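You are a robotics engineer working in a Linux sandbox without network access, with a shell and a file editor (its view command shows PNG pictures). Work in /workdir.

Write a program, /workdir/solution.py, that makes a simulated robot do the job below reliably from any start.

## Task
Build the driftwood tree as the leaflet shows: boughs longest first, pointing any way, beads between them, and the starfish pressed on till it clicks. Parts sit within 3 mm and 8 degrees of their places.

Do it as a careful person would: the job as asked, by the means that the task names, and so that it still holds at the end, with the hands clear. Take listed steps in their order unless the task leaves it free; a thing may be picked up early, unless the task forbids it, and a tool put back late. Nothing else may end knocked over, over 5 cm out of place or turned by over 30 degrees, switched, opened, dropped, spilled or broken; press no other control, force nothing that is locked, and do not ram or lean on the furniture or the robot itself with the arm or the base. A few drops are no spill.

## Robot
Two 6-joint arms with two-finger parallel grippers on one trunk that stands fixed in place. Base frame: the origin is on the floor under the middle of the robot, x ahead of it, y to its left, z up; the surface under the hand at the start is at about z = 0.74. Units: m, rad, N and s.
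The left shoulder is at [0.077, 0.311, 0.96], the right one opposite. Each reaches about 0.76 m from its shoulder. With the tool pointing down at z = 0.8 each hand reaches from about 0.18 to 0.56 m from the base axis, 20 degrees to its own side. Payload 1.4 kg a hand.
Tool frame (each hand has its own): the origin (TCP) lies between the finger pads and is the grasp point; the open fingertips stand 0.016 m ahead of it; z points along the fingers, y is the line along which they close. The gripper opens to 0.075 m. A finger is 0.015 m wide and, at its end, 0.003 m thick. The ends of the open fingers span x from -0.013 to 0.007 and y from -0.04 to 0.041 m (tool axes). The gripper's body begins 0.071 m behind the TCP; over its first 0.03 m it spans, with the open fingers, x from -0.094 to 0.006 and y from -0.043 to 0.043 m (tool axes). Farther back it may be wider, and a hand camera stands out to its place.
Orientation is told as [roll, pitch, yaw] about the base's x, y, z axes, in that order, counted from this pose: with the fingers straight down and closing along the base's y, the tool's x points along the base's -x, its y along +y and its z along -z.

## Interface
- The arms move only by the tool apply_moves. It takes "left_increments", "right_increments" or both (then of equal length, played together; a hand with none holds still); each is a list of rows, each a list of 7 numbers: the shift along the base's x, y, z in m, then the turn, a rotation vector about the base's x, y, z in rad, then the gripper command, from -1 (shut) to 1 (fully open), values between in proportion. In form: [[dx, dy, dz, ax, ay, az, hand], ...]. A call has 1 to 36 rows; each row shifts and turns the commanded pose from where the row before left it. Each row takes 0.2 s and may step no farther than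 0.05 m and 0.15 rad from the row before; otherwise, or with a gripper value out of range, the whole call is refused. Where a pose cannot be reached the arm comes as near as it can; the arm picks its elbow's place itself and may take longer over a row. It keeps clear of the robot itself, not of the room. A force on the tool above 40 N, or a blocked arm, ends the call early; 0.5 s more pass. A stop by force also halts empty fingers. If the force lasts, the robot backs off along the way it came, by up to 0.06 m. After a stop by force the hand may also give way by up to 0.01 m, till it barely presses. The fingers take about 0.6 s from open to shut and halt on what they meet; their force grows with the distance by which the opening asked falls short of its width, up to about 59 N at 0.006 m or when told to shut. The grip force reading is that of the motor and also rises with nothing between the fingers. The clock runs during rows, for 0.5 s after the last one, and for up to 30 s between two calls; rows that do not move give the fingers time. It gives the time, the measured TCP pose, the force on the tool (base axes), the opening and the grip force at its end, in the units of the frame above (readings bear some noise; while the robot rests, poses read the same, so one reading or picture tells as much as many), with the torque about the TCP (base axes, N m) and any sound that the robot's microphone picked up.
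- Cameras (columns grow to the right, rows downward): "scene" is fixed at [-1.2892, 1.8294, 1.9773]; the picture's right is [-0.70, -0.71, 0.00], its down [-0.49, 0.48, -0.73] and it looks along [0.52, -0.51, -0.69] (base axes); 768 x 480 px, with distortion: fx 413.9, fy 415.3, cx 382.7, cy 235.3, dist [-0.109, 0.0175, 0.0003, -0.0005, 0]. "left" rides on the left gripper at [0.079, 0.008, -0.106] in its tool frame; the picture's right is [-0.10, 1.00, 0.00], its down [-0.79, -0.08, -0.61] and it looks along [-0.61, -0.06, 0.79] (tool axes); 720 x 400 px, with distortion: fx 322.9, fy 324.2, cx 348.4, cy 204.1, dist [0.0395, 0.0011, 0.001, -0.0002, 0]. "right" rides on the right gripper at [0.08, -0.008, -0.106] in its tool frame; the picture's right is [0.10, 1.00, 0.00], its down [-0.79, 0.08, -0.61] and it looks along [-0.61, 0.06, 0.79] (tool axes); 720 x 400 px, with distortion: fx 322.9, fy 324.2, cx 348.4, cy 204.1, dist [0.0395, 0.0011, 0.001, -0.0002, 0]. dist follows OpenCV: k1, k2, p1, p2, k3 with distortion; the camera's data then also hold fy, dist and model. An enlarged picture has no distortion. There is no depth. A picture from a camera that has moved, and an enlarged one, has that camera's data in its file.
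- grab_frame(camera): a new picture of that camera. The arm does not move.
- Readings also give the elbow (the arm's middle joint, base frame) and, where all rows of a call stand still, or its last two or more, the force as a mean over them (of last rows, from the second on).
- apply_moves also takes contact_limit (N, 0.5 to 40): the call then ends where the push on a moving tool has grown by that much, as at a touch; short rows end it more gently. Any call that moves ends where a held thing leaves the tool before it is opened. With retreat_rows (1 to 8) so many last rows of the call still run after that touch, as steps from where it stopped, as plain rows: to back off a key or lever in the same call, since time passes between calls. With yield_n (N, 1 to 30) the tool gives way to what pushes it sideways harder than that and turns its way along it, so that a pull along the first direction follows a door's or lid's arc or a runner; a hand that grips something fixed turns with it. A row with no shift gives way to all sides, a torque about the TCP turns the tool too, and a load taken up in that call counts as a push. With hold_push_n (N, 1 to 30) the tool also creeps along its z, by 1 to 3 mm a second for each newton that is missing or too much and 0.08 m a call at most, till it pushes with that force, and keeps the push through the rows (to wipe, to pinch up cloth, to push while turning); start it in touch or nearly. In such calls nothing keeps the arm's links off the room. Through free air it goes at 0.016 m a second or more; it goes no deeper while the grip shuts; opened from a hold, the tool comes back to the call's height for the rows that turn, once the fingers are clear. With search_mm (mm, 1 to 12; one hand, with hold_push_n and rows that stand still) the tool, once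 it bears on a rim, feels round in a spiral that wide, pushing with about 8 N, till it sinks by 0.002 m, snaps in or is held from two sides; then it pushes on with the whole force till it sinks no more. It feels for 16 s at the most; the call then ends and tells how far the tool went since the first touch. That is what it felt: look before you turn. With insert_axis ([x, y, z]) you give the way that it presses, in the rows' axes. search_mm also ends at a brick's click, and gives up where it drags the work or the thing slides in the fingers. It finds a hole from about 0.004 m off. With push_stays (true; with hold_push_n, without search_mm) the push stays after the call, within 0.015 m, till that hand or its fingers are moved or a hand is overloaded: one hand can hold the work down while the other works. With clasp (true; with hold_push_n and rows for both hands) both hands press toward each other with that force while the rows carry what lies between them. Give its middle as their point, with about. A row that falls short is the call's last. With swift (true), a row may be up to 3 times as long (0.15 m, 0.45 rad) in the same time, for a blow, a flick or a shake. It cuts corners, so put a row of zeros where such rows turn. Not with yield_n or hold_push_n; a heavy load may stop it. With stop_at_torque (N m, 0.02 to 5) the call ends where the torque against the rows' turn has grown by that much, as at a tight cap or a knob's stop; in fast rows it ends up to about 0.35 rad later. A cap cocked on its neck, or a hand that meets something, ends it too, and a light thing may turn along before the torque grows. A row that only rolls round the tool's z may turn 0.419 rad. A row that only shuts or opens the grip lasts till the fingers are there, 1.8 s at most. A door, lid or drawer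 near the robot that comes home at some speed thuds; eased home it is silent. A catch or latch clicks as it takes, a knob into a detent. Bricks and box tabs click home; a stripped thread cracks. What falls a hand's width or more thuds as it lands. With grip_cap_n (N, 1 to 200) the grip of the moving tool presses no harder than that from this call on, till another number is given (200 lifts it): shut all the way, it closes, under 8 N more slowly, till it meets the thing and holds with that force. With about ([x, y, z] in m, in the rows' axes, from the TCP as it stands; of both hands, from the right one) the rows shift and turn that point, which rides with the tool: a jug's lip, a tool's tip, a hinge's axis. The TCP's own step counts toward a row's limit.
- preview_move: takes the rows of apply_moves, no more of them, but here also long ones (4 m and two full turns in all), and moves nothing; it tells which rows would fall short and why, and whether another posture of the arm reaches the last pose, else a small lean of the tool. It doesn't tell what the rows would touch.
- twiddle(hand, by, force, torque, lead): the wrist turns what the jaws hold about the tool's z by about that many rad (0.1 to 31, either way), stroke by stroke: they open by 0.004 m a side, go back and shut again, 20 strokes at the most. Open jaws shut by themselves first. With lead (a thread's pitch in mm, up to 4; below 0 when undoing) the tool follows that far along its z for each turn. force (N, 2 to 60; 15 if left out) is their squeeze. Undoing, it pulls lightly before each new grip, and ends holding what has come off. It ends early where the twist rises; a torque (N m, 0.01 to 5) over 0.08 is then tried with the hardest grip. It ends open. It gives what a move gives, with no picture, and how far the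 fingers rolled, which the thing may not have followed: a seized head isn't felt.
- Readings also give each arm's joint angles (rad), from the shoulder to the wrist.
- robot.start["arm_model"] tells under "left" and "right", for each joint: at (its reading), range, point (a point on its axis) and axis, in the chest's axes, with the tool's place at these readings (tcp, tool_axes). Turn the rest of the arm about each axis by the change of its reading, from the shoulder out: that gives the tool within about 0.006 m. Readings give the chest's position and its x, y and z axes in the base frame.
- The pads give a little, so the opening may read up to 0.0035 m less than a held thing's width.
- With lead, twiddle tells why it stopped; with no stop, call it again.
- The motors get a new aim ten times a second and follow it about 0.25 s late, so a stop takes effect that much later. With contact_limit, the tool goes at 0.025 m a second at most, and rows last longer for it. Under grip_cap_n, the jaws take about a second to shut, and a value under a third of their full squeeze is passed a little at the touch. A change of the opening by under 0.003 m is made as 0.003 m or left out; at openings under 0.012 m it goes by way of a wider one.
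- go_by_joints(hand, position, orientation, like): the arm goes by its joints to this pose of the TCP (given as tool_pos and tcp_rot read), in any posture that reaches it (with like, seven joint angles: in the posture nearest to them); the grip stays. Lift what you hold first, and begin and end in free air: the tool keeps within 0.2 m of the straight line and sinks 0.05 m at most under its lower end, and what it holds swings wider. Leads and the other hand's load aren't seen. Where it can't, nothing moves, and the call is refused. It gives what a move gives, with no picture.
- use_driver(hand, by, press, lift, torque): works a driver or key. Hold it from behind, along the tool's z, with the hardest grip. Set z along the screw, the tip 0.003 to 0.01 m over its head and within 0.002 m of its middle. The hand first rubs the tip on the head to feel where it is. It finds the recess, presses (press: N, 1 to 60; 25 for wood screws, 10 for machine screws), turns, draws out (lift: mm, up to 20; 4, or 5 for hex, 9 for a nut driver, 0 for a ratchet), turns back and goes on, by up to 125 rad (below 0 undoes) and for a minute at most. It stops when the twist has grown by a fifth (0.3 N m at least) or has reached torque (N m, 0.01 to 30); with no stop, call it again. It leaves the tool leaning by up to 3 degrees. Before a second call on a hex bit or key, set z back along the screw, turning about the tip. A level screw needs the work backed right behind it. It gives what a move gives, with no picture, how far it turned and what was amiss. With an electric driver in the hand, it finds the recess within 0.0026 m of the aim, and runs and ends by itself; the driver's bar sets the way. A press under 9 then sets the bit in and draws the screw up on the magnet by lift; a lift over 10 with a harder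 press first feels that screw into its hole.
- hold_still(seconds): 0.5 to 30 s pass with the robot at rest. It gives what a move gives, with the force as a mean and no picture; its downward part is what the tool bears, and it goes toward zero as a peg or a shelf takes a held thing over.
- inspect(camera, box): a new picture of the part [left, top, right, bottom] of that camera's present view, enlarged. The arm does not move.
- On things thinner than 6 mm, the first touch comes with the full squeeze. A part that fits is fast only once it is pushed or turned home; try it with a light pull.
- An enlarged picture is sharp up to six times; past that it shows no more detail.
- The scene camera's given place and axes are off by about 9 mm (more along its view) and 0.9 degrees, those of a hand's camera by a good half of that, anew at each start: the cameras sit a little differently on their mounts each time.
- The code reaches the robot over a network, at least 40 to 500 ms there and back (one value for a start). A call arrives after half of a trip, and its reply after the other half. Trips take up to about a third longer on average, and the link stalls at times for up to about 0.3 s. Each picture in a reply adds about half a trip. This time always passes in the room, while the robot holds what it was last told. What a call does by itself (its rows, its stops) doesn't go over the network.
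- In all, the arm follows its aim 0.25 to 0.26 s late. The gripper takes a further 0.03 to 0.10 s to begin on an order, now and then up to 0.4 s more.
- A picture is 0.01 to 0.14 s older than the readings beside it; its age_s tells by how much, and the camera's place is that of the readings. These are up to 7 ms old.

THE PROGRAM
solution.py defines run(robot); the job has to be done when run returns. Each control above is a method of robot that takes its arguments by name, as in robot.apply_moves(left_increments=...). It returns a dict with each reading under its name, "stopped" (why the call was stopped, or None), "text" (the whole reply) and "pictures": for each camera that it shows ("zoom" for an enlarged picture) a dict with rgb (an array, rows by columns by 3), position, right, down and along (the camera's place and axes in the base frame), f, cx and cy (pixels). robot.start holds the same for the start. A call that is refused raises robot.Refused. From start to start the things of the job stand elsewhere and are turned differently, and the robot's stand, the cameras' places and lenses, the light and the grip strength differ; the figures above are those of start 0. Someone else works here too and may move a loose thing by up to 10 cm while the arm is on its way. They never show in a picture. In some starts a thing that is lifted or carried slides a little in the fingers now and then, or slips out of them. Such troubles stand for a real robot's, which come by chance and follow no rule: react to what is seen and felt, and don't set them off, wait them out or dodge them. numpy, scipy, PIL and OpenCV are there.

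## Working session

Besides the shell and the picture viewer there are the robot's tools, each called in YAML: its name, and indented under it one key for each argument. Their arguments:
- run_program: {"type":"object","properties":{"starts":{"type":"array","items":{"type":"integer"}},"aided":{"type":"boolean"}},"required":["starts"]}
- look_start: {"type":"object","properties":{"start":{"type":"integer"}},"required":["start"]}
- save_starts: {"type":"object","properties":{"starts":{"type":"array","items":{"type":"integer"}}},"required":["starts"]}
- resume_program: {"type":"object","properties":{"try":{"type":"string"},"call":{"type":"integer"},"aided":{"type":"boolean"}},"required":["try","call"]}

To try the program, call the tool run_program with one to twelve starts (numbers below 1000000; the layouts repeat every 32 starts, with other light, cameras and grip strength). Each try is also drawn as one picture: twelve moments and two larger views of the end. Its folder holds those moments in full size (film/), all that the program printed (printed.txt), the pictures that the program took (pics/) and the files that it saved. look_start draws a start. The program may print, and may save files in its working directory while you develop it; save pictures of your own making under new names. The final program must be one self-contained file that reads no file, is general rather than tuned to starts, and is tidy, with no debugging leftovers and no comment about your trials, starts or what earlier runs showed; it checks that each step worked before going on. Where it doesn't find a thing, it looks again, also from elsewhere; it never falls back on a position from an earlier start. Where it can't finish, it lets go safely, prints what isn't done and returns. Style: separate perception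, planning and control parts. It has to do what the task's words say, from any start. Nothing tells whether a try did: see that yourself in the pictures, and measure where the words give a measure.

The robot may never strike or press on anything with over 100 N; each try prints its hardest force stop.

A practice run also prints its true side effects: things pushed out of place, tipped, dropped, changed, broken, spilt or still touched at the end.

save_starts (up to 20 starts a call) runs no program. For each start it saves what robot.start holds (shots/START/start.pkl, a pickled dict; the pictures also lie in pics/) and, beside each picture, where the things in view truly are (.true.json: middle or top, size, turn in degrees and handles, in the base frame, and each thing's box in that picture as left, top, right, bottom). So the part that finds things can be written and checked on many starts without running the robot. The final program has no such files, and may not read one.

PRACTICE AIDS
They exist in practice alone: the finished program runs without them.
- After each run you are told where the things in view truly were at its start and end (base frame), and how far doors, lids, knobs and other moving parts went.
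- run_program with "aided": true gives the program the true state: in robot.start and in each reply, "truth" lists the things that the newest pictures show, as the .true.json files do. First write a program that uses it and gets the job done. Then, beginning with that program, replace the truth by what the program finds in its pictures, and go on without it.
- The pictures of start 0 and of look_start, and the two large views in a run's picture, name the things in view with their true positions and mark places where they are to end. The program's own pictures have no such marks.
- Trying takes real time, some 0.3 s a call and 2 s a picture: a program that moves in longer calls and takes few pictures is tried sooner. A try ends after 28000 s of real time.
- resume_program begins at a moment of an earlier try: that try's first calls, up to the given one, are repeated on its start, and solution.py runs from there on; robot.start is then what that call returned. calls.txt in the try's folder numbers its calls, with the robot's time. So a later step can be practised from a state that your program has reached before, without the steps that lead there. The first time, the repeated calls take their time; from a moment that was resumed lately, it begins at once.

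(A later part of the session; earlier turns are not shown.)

```bash
cd /workdir; cat src/b_views.py
```

```text
# ======================================================================================
# Perception: pictures, and what is found in them
# ======================================================================================

def blurred(image, sigma):
    return cv2.GaussianBlur(image, (0, 0), sigma)


def peak_offset(values):
    """Where the parabola through three neighbouring values peaks, counted from the middle one."""
    before, middle, after = values
    return float(np.clip((after - before) / max(2 * (2 * middle - before - after), 1e-9), -0.5, 0.5))


def finger_outline(opening, sense):
    """The corners of one finger in the tool's frame."""
    end, root = FINGERTIP[2], FINGERTIP[2] - FINGER_LENGTH
    points = np.array([[x, y, end] for x in (0.005, -0.006) for y in (0.0, 0.003)]
                      + [[x, y, root] for x in (0.008, -0.078) for y in (0.0, 0.031)])
    return (points + [0, opening / 2, 0]) * [1, sense, 1]


class View:
    """An undistorted picture of a hand's camera, with the best estimate of where it was taken from."""

    def __init__(self, picture, arm, joints, opening):
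        self.rgb = np.asarray(picture["rgb"])
        self.f, self.centre = picture["f"], np.array([picture["cx"], picture["cy"]])
        self.arm, self.joints, self.opening = arm, joints, opening
        self.reading = picture_pose(picture) @ arm.told_mount.inverse()
        self.update()

    def update(self):
        self.tool = self.arm.true_pose(self.reading, self.joints)
        self.camera = self.tool @ self.arm.mount

    def project(self, points):
        local = self.camera.local(points)
        return local[..., :2] / np.maximum(local[..., 2:], 1e-3) * self.f + self.centre

    def rays(self, pixels):
        flat = (np.asarray(pixels, float) - self.centre) / self.f
        return unit(np.concatenate([flat, np.ones_like(flat[..., :1])], -1)) @ self.camera.R.T

    def on_plane(self, pixels, point, normal=UP):
        rays = self.rays(pixels)
        return self.camera.p + rays * ((point - self.camera.p) @ normal / (rays @ normal))[..., None]

    def grain(self, point, normal=UP):
        """The length of a pixel, the long way, on a surface through `point`."""
        sight = point - self.camera.p
        return (sight @ sight) / max(abs(sight @ normal), 1e-6) / self.f

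    def tones(self):
        """The logarithms of the colours, whose differences do not depend on the exposure."""
        return np.log(self.rgb.astype(np.float32) + 8)

    def covered(self, solids):
        """Which pixels these convex solids, each given by its corners, take up."""
        mask = np.zeros(self.rgb.shape[:2], np.uint8)
        for solid in solids:
            outline = cv2.convexHull(np.clip(self.project(solid), -3e4, 3e4).round().astype(np.int32))
            cv2.fillConvexPoly(mask, outline, 1)
        return mask > 0

    def own_hand(self):
        body = corners(np.array([-0.043, 0, -0.09]), [0.052, 0.075, 0.021])
        return [self.tool @ solid for solid in (finger_outline(self.opening, 1), finger_outline(self.opening, -1), body)]


class Sheet:
    """A view redrawn to scale on a rectangle in space, whose rows follow one another along `down`."""

    def __init__(self, view, centre, down, right, half, step, hidden=None):
        self.centre, self.down, self.right, self.step = centre, down, right, step
        self.middle = np.round(np.array(half) / step).astype(int)
        self.u, self.v = (np.arange(-count, count + 1) * step for count in self.middle)
        self.points = centre + self.u[:, None, None] * down + self.v[None, :, None] * right
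        pixels = view.project(self.points).astype(np.float32)
        tones, excess = view.tones(), step * view.f / np.linalg.norm(centre - view.camera.p)
        self.tones = cv2.remap(blurred(tones, 0.4 * excess) if excess > 1.5 else tones, pixels, None,
                               cv2.INTER_LINEAR, borderMode=cv2.BORDER_REPLICATE)
        clear = ~view.covered(view.own_hand() if hidden is None else hidden)
        self.seen = cv2.remap(clear.astype(np.uint8), pixels, None, cv2.INTER_NEAREST) > 0

    @staticmethod
    def flat(view, centre, half, step, heading=0.0, hidden=None):
        return Sheet(view, centre, level(heading), level(heading + np.pi / 2), half, step, hidden)

    def place(self, row, column):
        return self.centre + ((row - self.middle[0]) * self.down + (column - self.middle[1]) * self.right) * self.step

    def well_seen(self, margin):
        """Where all within `margin` is in plain sight."""
        return cv2.distanceTransform(np.pad(self.seen, 1).astype(np.uint8), cv2.DIST_L2, 3)[1:-1, 1:-1] * self.step > margin

    def peaks(self, response, threshold, spacing):
        """The local maxima of a response, as (row, column) between the pixels."""
        highest = ndimage.maximum_filter(response, int(spacing / self.step) | 1)
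        found = np.argwhere(((response == highest) & (response > threshold))[1:-1, 1:-1]) + 1
        return [(i + peak_offset(response[i - 1:i + 2, j]), j + peak_offset(response[i, j - 1:j + 2])) for i, j in found]


def find_fingertips(views):
    """The pixels of the two open fingertips in whole pictures taken before different backgrounds."""
    tones = [blurred(view.tones(), 0.5) for view in views]
    warmth = [1.4 * image[..., 0] - image[..., 2] - 0.4 * np.median(image[:len(image) // 3, :, 0]) for image in tones]
    backdrop = np.max(warmth, 0).astype(np.float32)
    view, zoom, tips = views[0], 4, []
    for sense in (-1, 1):
        expected = view.project(view.tool @ (FINGERTIP + [0, sense * view.opening / 2, 0])).round().astype(int)
        left, top = expected - [45, 65]
        window = cv2.resize(backdrop[top:top + 150, left:left + 90], None, fx=zoom, fy=zoom, interpolation=cv2.INTER_CUBIC)
        dark = window < (np.percentile(window[-10 * zoom:], 30) + np.median(window[:50 * zoom])) / 2
        labels = cv2.connectedComponents(dark.astype(np.uint8))[1]
        rooted = labels[-1][labels[-1] > 0]
        if not len(rooted):
            raise Setback("a fingertip is not to be seen")
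        rows, columns = np.nonzero(labels == np.bincount(rooted).argmax())
        end = rows < rows.min() + 2 * zoom
        tips.append((np.array([columns[end].mean(), rows.min() - 0.5]) + 0.5) / zoom - 0.5 + [left, top])
    return np.array(tips)


def find_stone(views):
    """The middle of the stand's stone: a grey patch with warm-coloured table all round it."""
    step, scores = 0.004, []
    radius = np.hypot(*np.mgrid[-25:26, -25:26]) * step
    for view in views:
        sheet = Sheet.flat(view, np.array([0.45, 0.0, STONE_Z - 0.01]), (0.32, 0.55), step)
        seen = sheet.seen.astype(np.float32)
        warmth = (sheet.tones[..., 0] - sheet.tones[..., 2]) * seen
        means, shares = [], []
        for area in (radius < 0.055, (radius > 0.082) & (radius < 0.1)):
            kernel = (area / area.sum()).astype(np.float32)
            shares.append(cv2.filter2D(seen, -1, kernel, borderType=cv2.BORDER_CONSTANT))
            means.append(cv2.filter2D(warmth, -1, kernel, borderType=cv2.BORDER_CONSTANT) / np.maximum(shares[-1], 1e-3))
        scores.append(np.where(np.minimum(*shares) > 0.55, means[1] - means[0], 0.0))
    scores = np.array(scores)
    score = blurred(scores.sum(0) / (np.count_nonzero(scores, axis=0) + 1), 2)
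    best = np.unravel_index(score.argmax(), score.shape)
    return sheet.place(*best) if score[best] > 0.12 else None


@dataclass(eq=False)
class Mark:
    """The hole of a bead or of a bough, as one view shows it."""
    view: View
    pixel: np.ndarray
    kind: str

    def place(self, floor=BOARD_Z):
        return self.view.on_plane(self.pixel, UP * (floor + height_of(self.kind)))

    def miss(self, points):
        """How far its line of sight passes from these points."""
        return np.linalg.norm(np.cross(self.view.rays(self.pixel), points - self.view.camera.p), axis=-1)


def height_of(kind):
    return {"bough": BOUGH_HEIGHT, "rod": ROD_TOP - BOARD_Z}.get(kind, BEAD_HEIGHT)


def hole_response(sheet):
    """How much darker each spot is than the darkest point of a hole's rim round it."""
    value = blurred(sheet.tones.max(2), 0.0013 / sheet.step)
    rim = [np.round(level(angle)[:2] * 0.0065 / sheet.step).astype(int) for angle in np.arange(12) * 30 * DEG]
    response = np.min([np.roll(value, shift, (0, 1)) for shift in rim], 0) - value
    return np.where(sheet.well_seen(0.008), response, 0)


def hole_middle(sheet, row, column):
    """The middle of the dark spot at this pixel."""
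    reach = int(0.0075 / sheet.step)
    i, j = int(round(row)), int(round(column))
    value = sheet.tones[i - reach:i + reach + 1, j - reach:j + reach + 1].max(2)
    offsets = np.mgrid[-reach:reach + 1, -reach:reach + 1]
    radius = np.hypot(*offsets) * sheet.step
    rim, pit = np.percentile(value[radius > 0.0055], 30), np.percentile(value[radius < 0.003], 70)
    weight = np.clip((rim - value) / max(rim - pit, 0.05) * 2 - 0.5, 0, 1) * (radius < 0.006) + 1e-9
    return sheet.place(*(np.array([i, j]) + (offsets * weight).sum((1, 2)) / weight.sum()))


def kind_at(view, place):
    """What lies round this hole: a bead of some colour, a bough, or nothing known."""
    sheet = Sheet.flat(view, place, (0.032, 0.032), 0.001)
    radius = np.hypot(*np.meshgrid(sheet.u, sheet.v))
    red, green, blue = own = np.median(sheet.tones[(radius > 0.0055) & (radius < 0.009)], 0)
    if red - green < -0.22:
        return "green" if green - blue > 0.15 else "teal"
    far, near = sheet.seen & (radius > 0.024), sheet.well_seen(0.002) & (radius > 0.008) & (radius < 0.024)
    if far.sum() < 600 or near.sum() < 900:
        return None
    ground = np.median(sheet.tones[far], 0)
    along, across = np.gradient(blurred(sheet.tones.mean(2), 1.0))
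    edges = (along + 1j * across)[near]
    straightness = abs(np.sum(edges ** 2)) / np.sum(abs(edges) ** 2)
    if red - blue > ground[0] - ground[2]:
        return None
    if straightness > 0.55:
        return "bough" if own.mean() < ground.mean() + 0.3 else None
    return "white" if own.mean() > ground.mean() - 0.1 and red - blue < 0.18 else None


def find_marks(view, centre=WORK_MIDDLE, half=WORK_HALF):
    sheet = Sheet.flat(view, np.array([*centre[:2], BOARD_Z + BOUGH_HEIGHT]), half, 0.001)
    marks = []
    for row, column in sheet.peaks(hole_response(sheet), 0.17, 0.02):
        place = hole_middle(sheet, row, column)
        steep = unit(view.camera.p - place)[2] > np.sin(22 * DEG)
        kind = kind_at(view, place) if steep and view.grain(place) < 0.0028 else None
        if kind:
            marks.append(Mark(view, view.project(place), kind))
    return marks


class RodSight:
    """The rod's two edges as one view shows them between two heights, sought within `reach` of `guess`."""

    STEP = 0.0002

    def __init__(self, view, guess, low, high, reach, hidden=None):
        self.view, self.high = view, high
        self.sight = unit((guess - view.camera.p) * [1, 1, 0])
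        self.right = np.cross(self.sight, UP)
        self.top = np.array([guess[0], guess[1], high])
        sheet = Sheet(view, self.top - UP * (high - low) / 2, -UP, self.right, ((high - low) / 2, reach + 0.008), self.STEP, hidden)
        edges, seen = self._edges(sheet, 0.001)[::5], sheet.well_seen(0.0006)[::5]
        drops = (sheet.u[::5] - sheet.u[0]) / self.STEP
        leans = np.arange(-4, 5) * 0.3 * DEG
        scores = []
        for lean in leans:
            columns = np.clip(np.arange(len(sheet.v)) + np.round(lean * drops).astype(int)[:, None], 0, len(sheet.v) - 1)
            weights = np.take_along_axis(seen, columns, 1)
            profile = (np.take_along_axis(edges, columns, 1) * weights).sum(0) / (weights.sum(0) + 4)
            scores.append(self._paired(profile) * (1 - 0.1 * (lean / leans[-1]) ** 2))
        scores = np.where(abs(sheet.v) <= reach, scores, 0)
        row, column = np.unravel_index(scores.argmax(), scores.shape)
        self.offsets, self.scores = sheet.v, scores.max(0)
        self.score, self.lean = scores[row, column], leans[row]
        self.offset = sheet.v[column] + self.STEP * (peak_offset(scores[row, column - 1:column + 2]) if self.score > 0 else 0)

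    @staticmethod
    def _edges(sheet, smoothing):
        slope = np.gradient(cv2.GaussianBlur(sheet.tones, (0, 0), sigmaX=0.8, sigmaY=smoothing / sheet.step), axis=1)
        colour = slope[..., 0] - slope[..., 2]
        strength = np.hypot(slope.mean(2), 1.5 * colour)
        return strength / (strength + 0.04)

    def _paired(self, edges):
        """How strong the weaker of two edges a rod's width apart is, less what lies outside them."""
        inner, outer = round(ROD_RADIUS / self.STEP), round((ROD_RADIUS + 0.0014) / self.STEP)
        sides = [np.roll(edges, sense * inner, -1) - 0.6 * np.roll(edges, sense * outer, -1) for sense in (1, -1)]
        return 0.6 * np.minimum(*sides) + 0.2 * sum(sides)

    @property
    def found(self):
        return self.score > 0.2

    def point(self, height):
        """Where the rod's axis seems to be at this height."""
        return self.top + self.right * (self.offset + self.lean * (self.high - height)) + UP * (height - self.high)

    def foot(self, low):
        """The height down to which the rod is bare, sought above `low`."""
        half = (self.high - low) / 2
        sheet = Sheet(self.view, self.point(low + half), unit(self.right * self.lean - UP), self.right, (half, 0.006), self.STEP)
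        paired = self._paired(self._edges(sheet, 0.0006))[:, sheet.middle[1] - 1:sheet.middle[1] + 2].max(1)
        return self.high - self.STEP * np.cumsum(paired - 0.4 * self.score).argmax()


def bough_heading(views, hole):
    """Roughly the way that a bough's edges and grain run near its hole."""
    total = 0j
    for view in views:
        sheet = Sheet.flat(view, hole, (0.035, 0.035), 0.001)
        along, across = np.gradient(blurred(sheet.tones.mean(2), 1.2))
        radius = np.hypot(*np.meshgrid(sheet.u, sheet.v))
        total += np.sum((along + 1j * across)[sheet.well_seen(0.003) & (radius > 0.007) & (radius < 0.03)] ** 2)
    return wrap(np.angle(total) / 2 + np.pi / 2, np.pi)


def bough_reaches(view, hole, heading, others):
    """How far a bough reaches from its hole, for each end in sight. It is streaked, and greyer than the ground."""
    sheet = Sheet.flat(view, hole, (0.125, 0.03), 0.001, heading)
    seen = sheet.well_seen(0.0015)
    for other in others:
        seen &= np.linalg.norm((sheet.points - other)[..., :2], axis=2) > BEAD_RADIUS + 0.004
    band = abs(sheet.v) < 0.019
    usable = seen[:, band].mean(1) > 0.85
    middle = usable & (abs(sheet.u) < 0.028) & (abs(sheet.u) > 0.006)
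    if middle.sum() < 15:
        return []
    slope = np.gradient(cv2.GaussianBlur(sheet.tones.mean(2), (0, 0), sigmaX=0.8, sigmaY=1.5), axis=1)
    slope = np.where(seen, slope, 0)[:, band]
    streaks = np.minimum(np.maximum(slope, 0).sum(1), np.maximum(-slope, 0).sum(1))
    warmth = cv2.blur(sheet.tones[..., 0] - sheet.tones[..., 2], (9, 3))
    grey = np.minimum(warmth[:, :10].max(1), warmth[:, -10:].max(1)) - warmth[:, abs(sheet.v) < 0.01].min(1)
    grey_share = np.clip((np.median(grey[middle]) - 0.06) * 5, 0, 0.5)
    profile = ((1 - grey_share) * np.clip(streaks / np.median(streaks[middle]), 0, 1)
               + grey_share * np.clip(grey / max(np.median(grey[middle]), 0.05), 0, 1))
    evidence, eye, reaches = np.where(usable, profile - 0.48, -0.01), view.camera.p - hole, []
    for sense in (1, -1):
        outward = slice(sheet.middle[0], None, sense)
        end = int(np.cumsum(evidence[outward]).argmax())
        if 25 < end < 118 and usable[outward][end - 4:end + 7].all():
            reach, toward = end * sheet.step, sense * eye @ level(heading)
            reaches.append(reach + 0.0015 - max(toward - reach, 0) * 0.6 * BOUGH_HEIGHT / eye[2])
    return reaches
```

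```bash
cd /workdir; cat src/b_wstar.py src/c_calib.py src/d_bench.py
```

```text
STAR_SHOWN = 0.48  # the least score of a fit that is to be trusted
STAR_FARTHEST = 0.62  # beyond this lies the leaflet with its drawings


def star_outline(count):
    """Points along the star's ten edges and on its tips, in the plane (y, z), with their outward normals."""
    points, normals = [], []
    for angle in np.arange(5) * 72 * DEG:
        out, across = np.array([np.sin(angle), np.cos(angle)]), np.array([np.cos(angle), -np.sin(angle)])
        for sense in (1, -1):
            notch = STAR_NOTCH * (out * np.cos(36 * DEG) + sense * across * np.sin(36 * DEG))
            end = out * (STAR_RADIUS - 0.003) + sense * across * STAR_TIP_WIDTH / 2
            along = unit(end - notch)
            points += [notch + (end - notch) * share for share in (np.arange(count) + 0.7) / count]
            normals += [sense * np.array([along[1], -along[0]])] * count
        points.append(out * STAR_RADIUS)
        normals.append(out)
    return np.array(points), np.array(normals)


def star_hints(view, centre, half):
    """Places and turns at which the edges in this view run like those of a lying star, the likeliest first."""
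    sheet = Sheet.flat(view, np.array([*centre[:2], BOARD_Z + 0.006]), half, 0.001)
    tones = blurred(sheet.tones, 1.0)
    doubled = sum((along + 1j * across) ** 2 for along, across in map(np.gradient, (tones.mean(2), tones[..., 0] - tones[..., 2])))
    doubled = (doubled / (abs(doubled) + 0.012 ** 2) * sheet.well_seen(0.003))
    facing = [cv2.dilate(blurred((doubled * np.exp(-2j * angle)).real.clip(0).astype(np.float32) ** 3, 1.0), np.ones((4, 4)))[::2, ::2]
              for angle in np.arange(20) * 9 * DEG]
    points, normals = (values[:, 0] + 1j * values[:, 1] for values in star_outline(3))
    scores = []
    for spin in np.exp(1j * np.arange(8) * 9 * DEG):
        scores.append(np.mean([np.roll(facing[round(np.angle(normal) / (9 * DEG)) % 20], (-round(point.real / 0.002), -round(point.imag / 0.002)), (0, 1))
                               for point, normal in zip(points * spin, normals * spin)], 0))
    best = blurred(np.max(scores, 0), 0.7)
    best -= 0.6 * cv2.blur(np.mean(facing, 0), (30, 30))
    found = np.argwhere((best == ndimage.maximum_filter(best, 21)) & (best > 0.2))
    hints = [(best[i, j], sheet.place(2 * i, 2 * j), np.pi / 2 + 9 * DEG * np.argmax([score[i, j] for score in scores])) for i, j in found]
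    return sorted(hints, key=lambda hint: -hint[0])


def lying_star(place, heading, dip=8 * DEG):
    """The pose of a star that lies with its top pointing along `heading`."""
    top = level(heading) * np.cos(dip) - UP * np.sin(dip)
    across = level(heading - np.pi / 2)
    return Pose(place, np.column_stack([np.cross(across, top), across, top]))


class StarFit:
    """Judges poses of the starfish by how well its edges fall on edges in some views."""

    def __init__(self, views, hidden=lambda view: view.own_hand()):
        self.views = views
        self.images = [np.dstack([blurred(view.tones(), 0.6), ~view.covered(hidden(view))]).astype(np.float32) for view in views]
        points, normals = star_outline(5)
        bare = (abs(points[:, 0]) > SOCKET_RADIUS + 0.002) | (points[:, 1] > -0.008)
        self.points, self.normals = np.insert(points[bare], 0, 0, 1), np.insert(normals[bare], 0, 0, 1)

    def _edges(self, eye):
        """The edges seen from `eye`, all in the star's frame: points, the normals across them, and weights."""
        face = np.array([np.sign(eye[0]) * STAR_THICKNESS / 2, 0, 0])
        wall = self.normals @ unit(eye) > 0.15
        toward = unit(eye * [1, 1, 0])
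        aside = np.cross(UP, toward)
        flanks = [(sense * aside * SOCKET_RADIUS + UP * z, sense * aside) for sense in (1, -1)
                  for z in np.linspace(SOCKET_MOUTH + 0.002, SOCKET_SHOULDER - 0.006, 5)]
        ring = [toward * np.cos(angle) + aside * np.sin(angle) for angle in np.arange(-5, 6) * 15 * DEG]
        if eye[2] < SOCKET_MOUTH - 0.1 * np.linalg.norm(eye):
            mouth = [(-ray * (SOCKET_RADIUS - 0.0007) + UP * SOCKET_MOUTH, -ray - UP) for ray in ring]
            mouth += [(sense * ray * ROD_RADIUS + UP * SOCKET_MOUTH, ray) for ray in ring[1::2] for sense in (1, -1)]
        else:
            mouth = [(ray * (SOCKET_RADIUS - 0.0007) + UP * SOCKET_MOUTH, ray - UP) for ray in ring]
        socket = np.array(flanks + mouth)
        points = np.vstack([self.points + face, (self.points - face)[wall], socket[:, 0]])
        normals = np.vstack([self.normals, self.normals[wall], unit(socket[:, 1])])
        return points, normals, np.r_[np.where(wall, 0.6, 1), np.full(wall.sum(), 0.6), np.ones(len(socket))]

    def scores(self, pose, changes, spread):
        """For each change (a shift, then a turn) of `pose`: the share of the edges that show within `spread`."""
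        axes = Rotation.from_rotvec(changes[:, 3:]).as_matrix() @ pose.R
        total, weight = 0.0, 0.0
        for view, image in zip(self.views, self.images):
            points, normals, weights = self._edges(pose.local(view.camera.p))
            sides = np.vstack([points - normals * spread, points + normals * spread])
            pixels = view.project(sides @ axes.transpose(0, 2, 1) + (pose.p + changes[:, None, :3])).astype(np.float32)
            inner, outer = np.split(cv2.remap(image, pixels, None, cv2.INTER_LINEAR), 2, axis=1)
            step, seen = (inner - outer)[..., :3], np.minimum(inner[..., 3], outer[..., 3]) > 0.99
            contrast = np.hypot(step.mean(2), step[..., 0] - step[..., 2])
            total = total + np.where(seen, contrast / (contrast + 0.12), 0.3) @ weights
            weight += weights.sum()
        return total / weight

    def refine(self, pose, shift, angle, spreads):
        """The best pose about `shift` and `angle` from this one, by ever closer random trials, and its score."""
        random, covariance = np.random.default_rng(0), np.diag(np.repeat([shift, angle], 3) ** 2)
        for spread in spreads:
            changes = random.multivariate_normal(np.zeros(6), covariance, 250)
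            best = changes[np.argsort(-self.scores(pose, changes, spread))[:25]]
            mean = best.mean(0)
            pose, covariance = Pose(pose.p + mean[:3], turn(mean[3:]) @ pose.R), 0.3 * covariance + 0.7 * best.T @ best / len(best)
        return pose, self.scores(pose, np.zeros((1, 6)), 0.0008)[0]

    def settle(self, pose):
        return self.refine(pose, 0.002, 5 * DEG, np.geomspace(0.0015, 0.0005, 14))

    def from_hint(self, place, heading):
        """Tries the socket in each of the five notches."""
        first = [self.refine(lying_star(place, heading + k * 72 * DEG), 0.003, 10 * DEG, np.geomspace(0.0025, 0.001, 10))
                 for k in range(5)]
        pose = max(first, key=lambda fit: fit[1])[0]
        turned = [Pose(pose.p, pose.R @ turn([k * 72 * DEG, 0, 0])) for k in range(5)]
        return max(map(self.settle, turned), key=lambda fit: fit[1])


def find_star(views, centre=WORK_MIDDLE, half=WORK_HALF):
    """The pose of the starfish where it lies, or None."""
    hints = sorted((hint for view in views for hint in star_hints(view, centre, half)[:2]), key=lambda hint: -hint[0])
    tried = []
    for score, place, heading in hints:
        if score > 0.27 and place[0] < STAR_FARTHEST and len(tried) < 3 and all(np.linalg.norm(place - other) > 0.02 for other in tried):
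            tried.append(place)
            clear = [view for view in views if Sheet.flat(view, place, (0.04, 0.04), 0.005).seen.mean() > 0.85]
            pose, fit = StarFit(sorted(clear, key=lambda view: view.grain(place))[:3]).from_hint(place, heading) if clear else (None, 0)
            if fit > STAR_SHOWN:
                return pose
    return None


def find_upright_star(view, guess):
    """The pose of the starfish on the rod, sought near the pose `guess`; or None."""
    fit = StarFit([view])
    starts = [Pose(guess.p, turn(UP * swing * DEG) @ guess.R) for swing in (0, -30, 30)]
    pose, score = max((fit.settle(fit.refine(start, 0.003, 6 * DEG, np.geomspace(0.0025, 0.001, 10))[0]) for start in starts),
                      key=lambda result: result[1])
    'L' in globals() and L('  upright %.2f' % score, (pose.p - guess.p) * 1e3, pose.R[2, 2], bearing(pose.R[:, 0]) / DEG)  # DEV
    if score < STAR_SHOWN or pose.R[2, 2] < np.cos(15 * DEG):
        return None
    return Pose(view.on_plane(view.project(pose.p), guess.p, unit((pose.p - view.camera.p) * [1, 1, 0])), turn(UP * bearing(pose.R[:, 0])))


# ======================================================================================
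# Perception: the arms' errors, from seeing the same things from many sides
# ======================================================================================

def crossing(marks, height=None):
    """The point nearest to the marks' lines of sight; at this height if one is given."""
    normal, right = np.zeros((3, 3)), np.zeros(3)
    for mark in marks:
        ray, eye = mark.view.rays(mark.pixel), mark.view.camera.p
        across = (np.eye(3) - np.outer(ray, ray)) * (ray[2] / (eye[2] - BOARD_Z)) ** 2
        normal, right = normal + across, right + across @ eye
    if height is None:
        return np.linalg.solve(normal, right)
    return np.append(np.linalg.solve(normal[:2, :2], right[:2] - normal[:2, 2] * height), height)


def agreed_rod_tip(marks):
    """The place of the rod's tip on which most of these marks of it agree; None if no two of them do."""
    for count in range(len(marks), 1, -1):
        for some in itertools.combinations(marks, count):
            place = crossing(some, ROD_TOP)
            if max(mark.miss(place) for mark in some) < 0.004:
                return place
    return None


def group_marks(marks_by_view, tolerance, shift_limit):
    """Sorts the marks of all views by part. The marks of one view may all be off by the same shift."""
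    groups, places = [], []
    for marks in marks_by_view:
        seen = [mark.place() for mark in marks]
        pairs = {}
        if marks and groups:
            gaps = np.array(seen)[:, None] - np.array([np.mean(group, 0) for group in places])[None]
            gaps[np.array([[mark.kind != group[0].kind for group in groups] for mark in marks])] = 1.0
            shifts = [np.zeros(3)] + [gap for gap in gaps.reshape(-1, 3) if np.linalg.norm(gap) < shift_limit]
            misfits = [np.linalg.norm(gaps - shift, axis=2) for shift in shifts]
            best = int(np.argmin([np.minimum(misfit.min(1), tolerance).sum() + 0.1 * np.linalg.norm(shift)
                                  for misfit, shift in zip(misfits, shifts)]))
            pairs = {i: row.argmin() for i, row in enumerate(misfits[best]) if row.min() < tolerance}
            seen = [place - shifts[best] for place in seen]
        for i, mark in enumerate(marks):
            if i not in pairs:
                pairs[i] = len(groups)
                groups.append([])
                places.append([])
            groups[pairs[i]].append(mark)
            places[pairs[i]].append(seen[i])
    return groups


class Calibration:
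    """Estimates both arms' errors from the holes, the rod and the fingertips that their cameras have shown."""

    def __init__(self, arms):
        self.arms = arms
        self.fingertips = {}  # by side: a view, and the two tips' pixels in it
        self.marks = {}  # by view
        self.groups = []
        self.rod_tips = []

    def add(self, view):
        if view is not None:
            self.marks[view] = find_marks(view)

    def _misfits(self, arms, holes):
        """In millimetres, or in what is about as likely as one."""
        misfits = [0.5 * arm.errors / arm.ERROR_SPREAD for arm in arms]
        for arm in arms:
            view, pixels = self.fingertips[arm.side]
            tips = FINGERTIP + np.outer([-1, 1], [0, FULL_OPENING / 2 + FINGERTIP_HALF_THICKNESS, 0])
            misfits.append((view.project(view.tool @ tips) - pixels).ravel())
        for marks in holes:
            place = crossing(marks, BOARD_Z + height_of(marks[0].kind))
            misfits += [(mark.view.project(place) - mark.pixel) * 300 / mark.view.f for mark in marks]
        return np.concatenate(misfits)

    def _solve(self, arms, holes):
        views = {mark.view for marks in holes for mark in marks} | {self.fingertips[arm.side][0] for arm in arms}

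        def misfits(errors):
            for arm, own in zip(arms, errors.reshape(len(arms), -1)):
                if np.any(arm.errors != own):
                    arm.errors = own.copy()
                    for view in views:
                        if view.arm is arm:
                            view.update()
            return self._misfits(arms, holes)

        fit = optimize.least_squares(misfits, np.concatenate([arm.errors for arm in arms]), loss="soft_l1", f_scale=0.7,
                                     x_scale=np.tile(Arm.ERROR_SPREAD, len(arms)), ftol=1e-3, max_nfev=12)
        left_over = misfits(fit.x)
        for view in self.marks:
            view.update()
        return np.median(abs(left_over))

    def fit_mount(self, arm, views):
        self.fingertips[arm.side] = views[0], find_fingertips(views)
        self._solve([arm], [])
        for view in views:
            view.update()

    def fit(self, arms, stages):
        """Each stage groups the marks anew, with its tolerance and shift limit. Gives the typical misfit."""
        by_view = sorted((marks for view, marks in self.marks.items() if view.arm in arms), key=len, reverse=True)
        for tolerance, shift_limit in stages:
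            self.groups = [marks for marks in group_marks(by_view, tolerance, shift_limit) if len(marks) > 1]
            tips = [mark for mark in self.rod_tips if mark.view.arm in arms]
            misfit = self._solve(arms, self.groups + [tips] * (len(tips) > 1))
        return misfit


# ======================================================================================
# Perception: what lies where
# ======================================================================================

def floor_under(star):
    """The height of what a starfish with this pose lies on; the higher one where it lies across a board's edge."""
    socket = star @ np.array([SOCKET_RADIUS * level(angle) + UP * (SOCKET_SHOULDER - 0.002) for angle in np.arange(12) * 30 * DEG])
    arms = star @ np.insert(star_outline(0)[0], 0, 0, 1)
    height = max(socket[:, 2].min(), arms[:, 2].min() - STAR_THICKNESS / 2)
    return TABLE_Z if height < TABLE_Z + 0.0035 else BOARD_Z if height < BOARD_Z + 0.005 else height


@dataclass(eq=False)
class Part:
    """A loose part. For a bead or a bough, its frame has its origin at the top of the hole, and x along the bough."""
    kind: str
    pose: Pose
    floor: float = BOARD_Z
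    length: float = 0.03
    certain: bool = False  # whether it has been seen well enough to know what it lies on
    marks: list = field(default_factory=list)
    reaches: list = field(default_factory=list)

    @property
    def height(self):
        """From its origin down to where it bears on the part below it."""
        return -SOCKET_MOUTH if self.kind == "star" else height_of(self.kind)

    def find_floor(self):
        """Tells from where its marks cross what the part lies on, if they cross at a good angle."""
        slopes = np.array([ray[:2] / ray[2] for mark in self.marks for ray in [mark.view.rays(mark.pixel)]]).reshape(-1, 2)
        self.certain = len(slopes) > 1 and np.linalg.norm(slopes[:, None] - slopes, axis=2).max() > 0.8
        if self.certain:
            self.floor = crossing(self.marks)[2] - self.height
            self.floor = TABLE_Z if self.floor < (TABLE_Z + BOARD_Z) / 2 else BOARD_Z if self.floor < BOARD_Z + 0.0045 else self.floor
            self.locate()

    def locate(self):
        """Sets the part where its marks meet the height of its top."""
        place = crossing(self.marks, self.floor + self.height)
        heading = bearing(self.pose.R[:, 0])
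        if self.kind == "bough":
            heading += wrap(bough_heading([mark.view for mark in self.marks], place) - heading, np.pi)
        self.pose = Pose(place, turn(UP * heading))

    def refit(self, view):
        """Tells whether a close view shows the starfish where it was, and then refines its pose."""
        seen, score = StarFit([view]).settle(self.pose)
        miss = np.linalg.norm(np.cross(unit(seen.p - view.camera.p), self.pose.p - view.camera.p))
        L('  refit %.2f miss %.1f' % (score, miss * 1e3))  # DEV
        if score < STAR_SHOWN or miss > 0.005:
            return False
        self.pose = self.pose.shifted(view.on_plane(view.project(seen @ STAR_GRIP), self.pose @ STAR_GRIP) - self.pose @ STAR_GRIP)
        return True

    def balls(self):
        if self.kind == "star":
            arms = [row_of_balls(np.zeros(3), 0.03 * np.array([0, np.sin(angle), np.cos(angle)]), 0.006, 0.01)
                    for angle in np.arange(5) * 72 * DEG]
            return np.vstack(arms + [[0, 0, (SOCKET_MOUTH + SOCKET_SHOULDER) / 2, 0.014]])
        half = self.length / 2 - 0.012 if self.kind == "bough" else 0.0
        return row_of_balls([-half, 0, -self.height / 2], [half, 0, -self.height / 2], 0.013, 0.015)

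    def blocks(self):
        if self.kind == "star":
            return [block(place, place, ball[3], 0, place[2] + ball[3] - 0.002) for ball in self.balls() for place in [self.pose @ ball[:3]]]
        half, radius = (self.length / 2 - 0.014, 0.016) if self.kind == "bough" else (0.0, BEAD_RADIUS)
        return [block(self.pose @ [-half, 0, 0], self.pose @ [half, 0, 0], radius, self.pose.p[2] - self.height, self.pose.p[2])]


class Bench:
    """The stand, the parts on its rod, and the loose parts."""

    def __init__(self):
        self.tip = None  # of the rod
        self.tip_certain = False
        self.tree = []
        self.parts = []
        self.vacated = []  # where boughs have lain, and their headings

    def rod(self, height):
        return np.array([*self.tip[:2], height])

    def put_stand(self, place):
        self.tip = np.array([*place[:2], ROD_TOP])
        for part in self.tree:
            part.pose = Pose(self.rod(part.pose.p[2]), part.pose.R)

    @property
    def seat(self):
        """The height on which the next part comes to rest."""
        return STONE_Z + sum(part.height for part in self.tree)

    @property
    def bare_shaft(self):
        """How much of the rod under its cone can be counted on to show."""
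        return np.clip(ROD_TOP - self.seat - 0.02, 0.006, 0.022)

    @property
    def next_kind(self):
        return ORDER[len(self.tree)]

    def blocks(self, without=(), rod_margin=0.0):
        leaflet = self.tip[0] + 0.3
        fixed = [block([0.03, -0.33], [0.03, 0.33], 0.1, 0.0, 0.86),
                 block(self.tip, self.tip, 2.0, 0, TABLE_Z - 0.003),
                 block(self.tip, self.tip, STONE_RADIUS, 0, STONE_Z),
                 block(self.tip, self.tip, ROD_RADIUS + rod_margin, 0, self.tip[2] + rod_margin),
                 block([leaflet, -1], [leaflet, 1], 0.1, 0, 0.95)]
        return fixed + [each for part in self.parts + self.tree if part not in without for each in part.blocks()]

    def _misleading(self, mark):
        """Whether this mark lies on the stand or on the starfish's socket."""
        places = [*np.linspace(self.rod(STONE_Z - 0.005), self.rod(self.seat + 0.005), 40),
                  *(part.pose @ (UP * z) for part in self.parts if part.kind == "star" for z in (SOCKET_MOUTH, SOCKET_SHOULDER))]
        return mark.miss(np.array(places)).min() < 0.014

    def note(self, view, marks):
        """Takes in what a view shows, and gives the parts that it shows."""
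        shown = []
        for mark in marks:
            if self._misleading(mark):
                continue
            alike = [part for part in self.parts if part.kind == mark.kind and part not in shown and mark.miss(part.pose.p) < 0.018]
            part = min(alike, key=lambda each: mark.miss(each.pose.p), default=None)
            if part is None:
                part = Part(mark.kind, Pose(mark.place(), np.eye(3)))
                self.parts.append(part)
            part.marks = part.marks[-11:] + [mark]
            part.locate()
            shown.append(part)
        beads = [part.pose.p for part in self.parts if part.kind in BEAD_COLOURS]
        for part in shown:
            if part.kind == "bough" and view.grain(part.pose.p) < 0.002:
                part.reaches += bough_reaches(view, part.pose.p, bearing(part.pose.R[:, 0]), beads)
        return shown

    def sort_boughs(self):
        """Gives each bough the length, of those that are still wanted, that suits its measured reaches."""
        boughs = [part for part in self.parts if part.kind == "bough" and part.reaches]
        lengths = np.array(BOUGH_LENGTHS[sum(part.kind == "bough" for part in self.tree):])
        misfits = np.array([(np.minimum(abs(2 * np.array(part.reaches)[:, None] - lengths), 0.018) - 0.012).sum(0)
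                            for part in boughs]).reshape(len(boughs), len(lengths))
        for part in boughs:
            part.length = 2 * np.median(part.reaches)
        pairs = {lengths[j]: boughs[i] for i, j in zip(*optimize.linear_sum_assignment(np.minimum(misfits, 0))) if misfits[i, j] < 0}
        for length, part in pairs.items():
            part.length = length
        return pairs

    def wanted(self):
        """The loose parts that will do as the next one."""
        if self.next_kind == "bough":
            return [part for length, part in self.sort_boughs().items() if length == BOUGH_LENGTHS[len(self.tree) // 2]]
        return [part for part in self.parts if part.kind == self.next_kind]
```

```bash
cd /workdir; cat src/e_plan.py src/f_moves.py
```

```text
# ======================================================================================
# Planning: what is in the way, and ways round it
# ======================================================================================

def gaps(balls, blocks):
    """For each block, its smallest gap to these balls (x, y, z, radius)."""
    blocks = np.asarray(blocks)
    start, span = blocks[:, :2], blocks[:, 2:4] - blocks[:, :2]
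    offsets = balls[:, None, :2] - start
    share = np.clip((offsets * span).sum(2) / np.maximum((span * span).sum(1), 1e-9), 0, 1)
    sideways = np.linalg.norm(offsets - share[..., None] * span, axis=2) - blocks[:, 4]
    upright = np.maximum(blocks[:, 5] - balls[:, 2:3], balls[:, 2:3] - blocks[:, 6])
    outside = np.hypot(np.maximum(sideways, 0), np.maximum(upright, 0))
    return np.min(outside + np.minimum(np.maximum(sideways, upright), 0) - balls[:, 3:], 0)


def clearance(balls, blocks):
    return gaps(balls, blocks).min()


def shrunk(blocks, by):
    return np.asarray(blocks) + [0, 0, 0, 0, -by, by, -by]


@functools.lru_cache(maxsize=None)
def finger_balls(opening):
    """Balls that fill the two fingers, in the tool's frame."""
    rows = []
    for depth in (0.002, 0.006, 0.012, 0.02, 0.03, 0.043, 0.058, 0.075):
        radius, z = 0.0015 + 0.16 * depth, FINGERTIP[2] - depth
        for y in (opening / 2 + radius, -opening / 2 - radius):
            rows.append(row_of_balls([0.006 - radius, y, z], [-0.005 - 0.8 * depth + radius, y, z], radius, 0.002 + 1.5 * radius))
    return np.vstack(rows)


BODY_BALLS = np.vstack([row_of_balls([x, -0.05, -0.087], [x, 0.05, -0.087], 0.016, 0.014) for x in (-0.079, -0.056, -0.032, -0.009)]
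                       + [row_of_balls([-0.09, -0.04, -0.075], [-0.09, 0.04, -0.075], 0.004, 0.007),
                          row_of_balls([-0.044, 0, -0.12], [-0.044, 0, -0.17], 0.042, 0.03),
                          row_of_balls([0.0, 0, -0.135], [0.06, 0, -0.135], 0.02, 0.02)])


class Shape:
    """An arm with its hand and what that holds, as balls."""

    def __init__(self, arm, opening=FULL_OPENING, load=()):
        self.arm = arm
        self.fingers = finger_balls(round(opening, 3))
        self.body = np.vstack([BODY_BALLS, [*(arm.mount @ np.array([0, 0, -0.01])), 0.024]])
        self.whole = np.vstack([self.fingers, self.body, *load])

    def at(self, pose, balls=None):
        balls = self.whole if balls is None else balls
        placed = np.column_stack([pose @ balls[:, :3], balls[:, 3]])
        joints = self.arm.joints_at(pose)
        if joints is None or balls is self.fingers:
            return placed
        elbow, wrist = self.arm.chain(joints)[1][2:4]
        return np.vstack([placed, row_of_balls(elbow, wrist, 0.04, 0.04)])

    def blocks(self, pose, margin=0.0):
        coarse = np.vstack([self.whole[self.whole[:, 3] > 0.008], self.fingers[:8]])
        return [block(ball, ball, ball[3] + margin, ball[2] - ball[3] - margin, ball[2] + ball[3] + margin)
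                for ball in self.at(pose, coarse)]


def joint_way(arm, start, goal, step=0.02):
    """Poses from `start` to `goal` along a straight line in joint angles, which keeps within their limits."""
    first, last = arm.joints_at(start), arm.joints_at(goal)
    if first is None or last is None:
        return start.way_to(goal, step, 0.1)
    for count in itertools.count(len(start.way_to(goal, step, 3 * step))):
        way = [arm.chain(first + (last - first) * k)[0] for k in np.arange(count + 1) / count]
        if all(len(a.way_to(b, step * 1.1, step * 3.3)) == 1 for a, b in zip(way, way[1:])):
            return way[1:-1] + [goal]


def rest_pose(side):
    sense = 1 if side == "left" else -1
    return Pose(np.array([0.27, sense * 0.38, 1.03]), tool_axes(sense * 5 * DEG, 18 * DEG))


def detours(arm, pose):
    """Poses that an arm might pass on its way from or to this one."""
    back = unit((arm.shoulder - pose.p) * [1, 1, 0])
    shifts = [(0.05, 0, 0), (0.02, 0.07, 0), (0.12, 0.02, 0), (0.08, 0.12, 0), (max(1.06 - pose.p[2], 0.03), 0.1, 0)]
    shifts += [(rise, retreat, aside) for rise, retreat in ((0.03, 0), (0.12, 0), (0.2, 0.05), (0.03, 0.16)) for aside in (0.07, -0.07)]
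    places = [pose.p + UP * rise + back * retreat + np.cross(UP, back) * aside for rise, retreat, aside in shifts]
    return ([Pose(place, pose.R) for place in places]
            + [Pose(place, tool_axes(bearing(place - arm.shoulder), 50 * DEG)) for place in places[2:]])


def plan_route(shape, start, goal, blocks, margin=0.02):
    """Legs that lead from `start` to `goal` clear of the blocks; None if there are none."""
    arm = shape.arm
    margins = np.minimum(np.min([gaps(shape.at(pose), blocks) for pose in (start, goal)], 0) - 0.004, margin)

    def is_clear(pose):
        return np.all(gaps(shape.at(pose), blocks) > margins)

    @functools.cache
    def leg(first, last):
        way = joint_way(arm, stops[first], stops[last])
        return way if all(map(is_clear, way[::3] + way)) else None

    stops = [start, goal]
    if leg(0, 1):
        return [leg(0, 1)]
    stops += [pose for pose in (rest_pose(arm.side), *detours(arm, start), *detours(arm, goal)) if arm.slack(pose) > 2 * DEG and is_clear(pose)]
    lengths = np.array([[np.linalg.norm(a.p - b.p) + 0.05 * np.linalg.norm(a.R - b.R) + 0.05 for b in stops] for a in stops])
    for _ in range(400):
        before, route = csgraph.dijkstra(lengths, indices=0, return_predecessors=True)[1], [1]
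        while route[0] > 0:
            route.insert(0, before[route[0]])
        if route[0] < 0:
            break
        barred = next((pair for pair in zip(route, route[1:]) if not leg(*pair)), None)
        if barred is None:
            return [leg(*pair) for pair in zip(route, route[1:])]
        lengths[barred] = lengths[barred[::-1]] = np.inf
    return None


def watch_posts(arm, tip, blocks):
    """Poses within reach and clear of the blocks whose camera sees the rod's tip from below, from one side to the other."""
    shape, posts = Shape(arm), []
    for heading in bearing(tip - arm.shoulder) + np.arange(-7, 8) * 10 * DEG:
        poses = (arm.aimed(tip, heading, -elevation * DEG, distance, below * DEG)
                 for elevation, distance, below in ((22, 0.24, 16), (22, 0.28, 0), (22, 0.33, 0), (19, 0.3, -12)))
        posts += itertools.islice((pose for pose in poses if arm.slack(pose) > 4 * DEG and clearance(shape.at(pose), blocks) > 0.025), 1)
    return posts


def viewpoint(arm, target, heading, elevation, distance, blocks):
    """A pose within reach and clear of the blocks whose camera sees `target` as nearly as may be this way."""
    shape = Shape(arm)
    changes = itertools.product((0, -1, 1, -2, 2, -3, 3, -4, 4), (0, -1, 1, -2, 2, -3, -4, -5), (0, 1, 2, 3, 4))
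    for swing, rise, back in sorted(changes, key=lambda change: np.linalg.norm(change)):
        steepness = abs(elevation) + rise * 6 * DEG
        pose = arm.aimed(target, heading + swing * 9 * DEG, np.copysign(steepness, elevation), distance + back * 0.03)
        if steepness > 15 * DEG and arm.slack(pose) > 4 * DEG and clearance(shape.at(pose), blocks) > 0.025:
            return pose
    return None


# ======================================================================================
# Planning: grasps, and ways down the rod
# ======================================================================================

APPROACH = 0.06  # how far above its grasp a hand takes its last look
FLOOR_GAP = 0.0018
HOVER = 0.011  # the gap between a part and the rod's tip while they are lined up
ENTRY = 0.018  # how far a part goes down from the tip to be safely on the rod
STAR_SEAT = 0.015  # how deep the rod goes into the socket before it is pressed
STRADDLE = 0.026  # the opening with which the fingers pass on both sides of the starfish's top arm


@dataclass
class Plan:
    part: Part
    arm: Arm
    grasp: Pose  # the tool's pose in the part's frame
    goal: Pose  # the part's pose on the rod or, if it has to be laid down first, on the table
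    on_rod: bool


def approach_opening(part):
    return 0.056 if part.kind == "star" else 0.044


def star_grasp(part, pitch, sense=1, notch=0):
    """The fingers stand in the two side notches, or so many notches on; with sense 1 the socket is on the camera's side."""
    spin = turn([notch * 72 * DEG, 0, 0])
    axes = spin @ turn([0, pitch * sense, 0]) @ np.array([[0, 0, -1], [0, -sense, 0], [-sense, 0, 0.0]])
    if notch:  # one of these notches lies so low that the fingers have to close level
        axes = axes @ turn([np.arcsin(part.pose.R[2] @ axes[:, 1]), 0, 0])
    grasp = Pose.placing(np.array([-0.002, 0, FINGERTIP[2] - 0.009]), spin @ STAR_GRIP, axes)
    tips = (part.pose @ grasp) @ np.array([[x, y, FINGERTIP[2]] for x in (-0.006, 0.006) for y in (-0.028, 0.028)])
    return grasp.shifted(-axes[:, 2] * max(part.floor + FLOOR_GAP / 3 - tips[:, 2].min(), 0))


def edge_grasp(part, heading, offset, pitch, roll=0.0):
    """The fingertips stand on both sides of a bead or a bough, `offset` short of its hole."""
    height = FLOOR_GAP + abs(np.sin(roll)) * (approach_opening(part) - 0.008) / 2
    return Pose.placing(FINGERTIP, -level(heading) * offset + UP * (height - part.height), tool_axes(heading, pitch, roll))


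def square_grasps(part, arm):
    """The tool's poses in the part's frame with which it can be put on the rod, each with a cost."""
    if part.kind == "star":
        return [(abs(pitch + 4) / 15, star_grasp(part, pitch * DEG)) for pitch in (0, -8, -16, 8, 16, 24)]
    if part.kind == "bough":
        ways = [(offset / 0.025, heading, offset) for heading in (0, np.pi)
                for offset in (0.004, 0.02, 0.032, 0.043, 0.054, 0.064) if offset < part.length / 2 - 0.017]
    else:
        ahead = bearing(part.pose.p - arm.shoulder) - bearing(part.pose.R[:, 0])
        ways = [(abs(swing) / 30, ahead + swing * DEG, 0.001) for swing in range(-75, 76, 15)]
    return [(cost + abs(pitch - 37) / 8, edge_grasp(part, heading, offset, pitch * DEG))
            for cost, heading, offset in ways for pitch in (37, 41, 32, 26, 18, 8)]


def all_grasps(part, arm):
    """Those, and the ones that only serve to lay the part down elsewhere."""
    if part.kind == "star":
        more = [(cost + abs(pitch) / 15, star_grasp(part, pitch * DEG, sense, notch)) for pitch in (0, -12, 12, -24, 24)
                for cost, sense, notch in ((3, -1, 0), (5, 1, 2), (5, 1, -2), (5, -1, 2), (5, -1, -2))]
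    elif part.kind == "bough":
        more = [(8, edge_grasp(part, heading, 0.004, pitch * DEG, roll * DEG))
                for pitch in (32, 18) for heading in (0, np.pi) for roll in (12, -12)]
    else:
        more = []
    return square_grasps(part, arm) + more


def is_free(shape, pose, blocks, margin=0.006):
    return (shape.arm.slack(pose) > 3 * DEG and clearance(shape.at(pose, shape.body), blocks) > margin
            and clearance(shape.at(pose, shape.fingers), blocks) > -0.0005)


def facing(tool):
    """The heading along which a hand looks."""
    return bearing(np.cross(tool.R[:, 1], UP))


def before_grasp(tool):
    return tool.shifted(UP * APPROACH - level(facing(tool)) * 0.015)


def can_reach(arm, part, pose, grasp, blocks):
    """Whether the hand can come down on this grasp of a part that lies at `pose`."""
    shape, tool = Shape(arm, approach_opening(part) + 0.002), pose @ grasp
    return all(is_free(shape, each, blocks) for each in (tool, before_grasp(tool), tool.shifted(UP * 0.025)))


def free_fall(arm, part, grasp, goal, bench, blocks):
    """How far above its seat a part has to be let go, because the gripper's body comes down on the rod."""
    shape = Shape(arm, 2 * BEAD_RADIUS + 0.012)
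    start = bench.tip[2] + 2 * HOVER + part.height - goal.p[2]
    lowest = np.inf
    for rise in np.linspace(start, 0, int(start / 0.006) + 2):
        if not is_free(shape, (goal @ grasp).shifted(UP * rise), blocks, 0.008):
            break
        lowest = rise
    return lowest


def grasp_options(arms, part, bench, grasps):
    """The arms and grasps that might take a part, the easiest first."""
    options = []
    for arm in arms:
        stretch = sum(np.linalg.norm((place - arm.shoulder)[:2]) for place in (part.pose.p, bench.tip))
        if np.linalg.norm((part.pose.p - arm.shoulder)[:2]) < 0.76:
            options += [(stretch / 0.1 + cost, arm, grasp) for cost, grasp in grasps(part, arm)]
    return [option[1:] for option in sorted(options, key=lambda option: option[0])]


def takers(arms, part, bench, blocks, grasps=all_grasps):
    return ((arm, grasp) for arm, grasp in grasp_options(arms, part, bench, grasps) if can_reach(arm, part, part.pose, grasp, blocks))


def seats(arm, part, grasp, bench):
    """The part's poses on the rod, the easiest first."""
    height = bench.tip[2] - STAR_SEAT if part.kind == "star" else bench.seat + 0.003
    ahead = bearing(bench.tip - arm.shoulder) - facing(grasp)
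    return [Pose(bench.rod(height + part.height), turn(UP * (ahead + swing * DEG))) for swing in (0, -12, 12, -24, 24, -36, 36)]


def can_watch(arms, arm, tool, bench):
    """Whether the other hand can look from enough sides at what this one holds over the rod."""
    blocks = bench.blocks(rod_margin=0.02) + Shape(arm, 0.03).blocks(tool, 0.05)
    return len(watch_posts(arms[1 - arms.index(arm)], bench.tip, blocks)) >= 6


def plan_mounting(arms, part, bench, blocks):
    """A plan by which one hand takes the part as it lies and leaves it on the rod."""
    fall = max(bench.tip[2] - 0.08 - bench.seat, 0) if part.kind in BEAD_COLOURS else 0.0
    for arm, grasp in takers(arms, part, bench, blocks, square_grasps):
        for goal in seats(arm, part, grasp, bench):
            hover = Pose(bench.tip + UP * (HOVER + part.height), goal.R) @ grasp
            if free_fall(arm, part, grasp, goal, bench, blocks) <= fall and can_watch(arms, arm, hover, bench):
                return Plan(part, arm, grasp, goal, True)
    return None


def resting_places(part, bench, blocks):
    """The part as it would lie at free places on the bare table before the stand, or where another part has lain."""
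    turns = [0.0] if part.kind in BEAD_COLOURS else np.array([0, -1, 1, -2, 2, -3, 3, -4, 4, -5, 5, 6]) * 30 * DEG
    spots = [(np.array([bench.tip[0] - back, bench.tip[1] + aside, TABLE_Z]), heading, True)
             for heading in turns for back in (0.155, 0.19) for aside in (-0.07, -0.14, 0.0, 0.07, -0.21, 0.14)]
    spots += [(place, heading + flip, False) for place, heading in bench.vacated for flip in (0, np.pi) if part.kind != "star"]
    for place, heading, bare in spots:
        pose = lying_star(place + UP * 0.0105, heading, 14 * DEG) if part.kind == "star" else Pose(place + UP * part.height, turn(UP * heading))
        laid = Part(part.kind, pose, place[2], part.length)
        balls = laid.balls()
        balls = np.column_stack([(pose @ balls[:, :3])[:, :2], np.full(len(balls), BOARD_Z + 0.03), balls[:, 3]])
        back, aside = (bench.tip - balls[:, :3])[:, :2].T
        on_table = np.all((back < 0.235) & ((back > 0.125) | (abs(aside) < 0.08)))
        if (on_table or not bare) and clearance(balls, [each + [0, 0, 0, 0, 0, 0, 0.03 * (each[6] > TABLE_Z)] for each in blocks]) > 0.018:
            yield laid


def plan_relay(arms, part, bench, blocks, planned=()):
    """A plan by which a hand lays the part down so that it can then be taken to the rod, also past the `planned` blocks."""
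    places = list(resting_places(part, bench, blocks))
    serves = functools.cache(lambda laid: plan_mounting(arms, laid, bench, blocks + list(planned)) is not None)
    for arm, grasp in itertools.islice(takers(arms, part, bench, blocks), 24):
        for laid in places:
            if can_reach(arm, part, laid.pose.shifted(UP * 0.004), grasp, blocks) and serves(laid):
                return Plan(part, arm, grasp, laid.pose, False)
    return None


def plan_star_rescue(arms, bench, plan):
    """A plan that takes the starfish aside if the given one, for a bough, would put it out of reach."""
    bough = replace(plan.part, pose=plan.goal).blocks()
    for star in (part for part in bench.parts if part.kind == "star"):
        if not any(takers(arms, star, bench, bench.blocks(without=bench.parts) + list(shrunk(bough, -0.005)))):
            return plan_relay(arms, star, bench, bench.blocks([star]), shrunk(bough, -0.015))
    return None


def plan_clearing(arms, part, bench):
    """A plan that takes aside another part, which keeps the hands from this one."""
    others = sorted((other for other in bench.parts if other is not part), key=lambda other: np.linalg.norm(other.pose.p - part.pose.p))
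    for count, other in enumerate(others[:4], 1):
        if any(takers(arms, part, bench, bench.blocks([part, *others[:count]]))):
            return plan_relay(arms, other, bench, bench.blocks([other]))
    return None


def plan_next(arms, bench):
    """What to do next so as to get the next part on the rod; None if there is no way."""
    wanted = bench.wanted()
    for planner, part in itertools.product((plan_mounting, plan_relay), wanted):
        plan = planner(arms, part, bench, bench.blocks([part]))
        if plan:
            return plan.on_rod and part.kind == "bough" and plan_star_rescue(arms, bench, plan) or plan
    return next(filter(None, (plan_clearing(arms, part, bench) for part in wanted)), None)


def plan_press(arms, star, blocks):
    """An arm, and the pose of its tool in which the fingers lie on the shoulders of the starfish on the rod."""
    for arm in sorted(arms, key=lambda arm: abs(wrap(bearing(star.pose.R[:, 0]) - bearing(star.pose.p - arm.shoulder), np.pi))):
        ahead = bearing(star.pose.p - arm.shoulder)
        heading = ahead + np.clip(wrap(bearing(star.pose.R[:, 0]) - ahead, np.pi), -36 * DEG, 36 * DEG)
        tool = Pose.placing(np.array([FINGERTIP[0], 0, -0.015]), star.pose.p + UP * STAR_SHOULDER, tool_axes(heading, 90 * DEG))
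        if all(is_free(Shape(arm, STRADDLE), pose, blocks) for pose in (tool, before_press(tool))):
            return arm, tool
    raise Setback("no hand can reach the starfish to press it")


def before_press(tool):
    return tool.shifted(UP * 0.012 - tool.R[:, 2] * 0.07)
```

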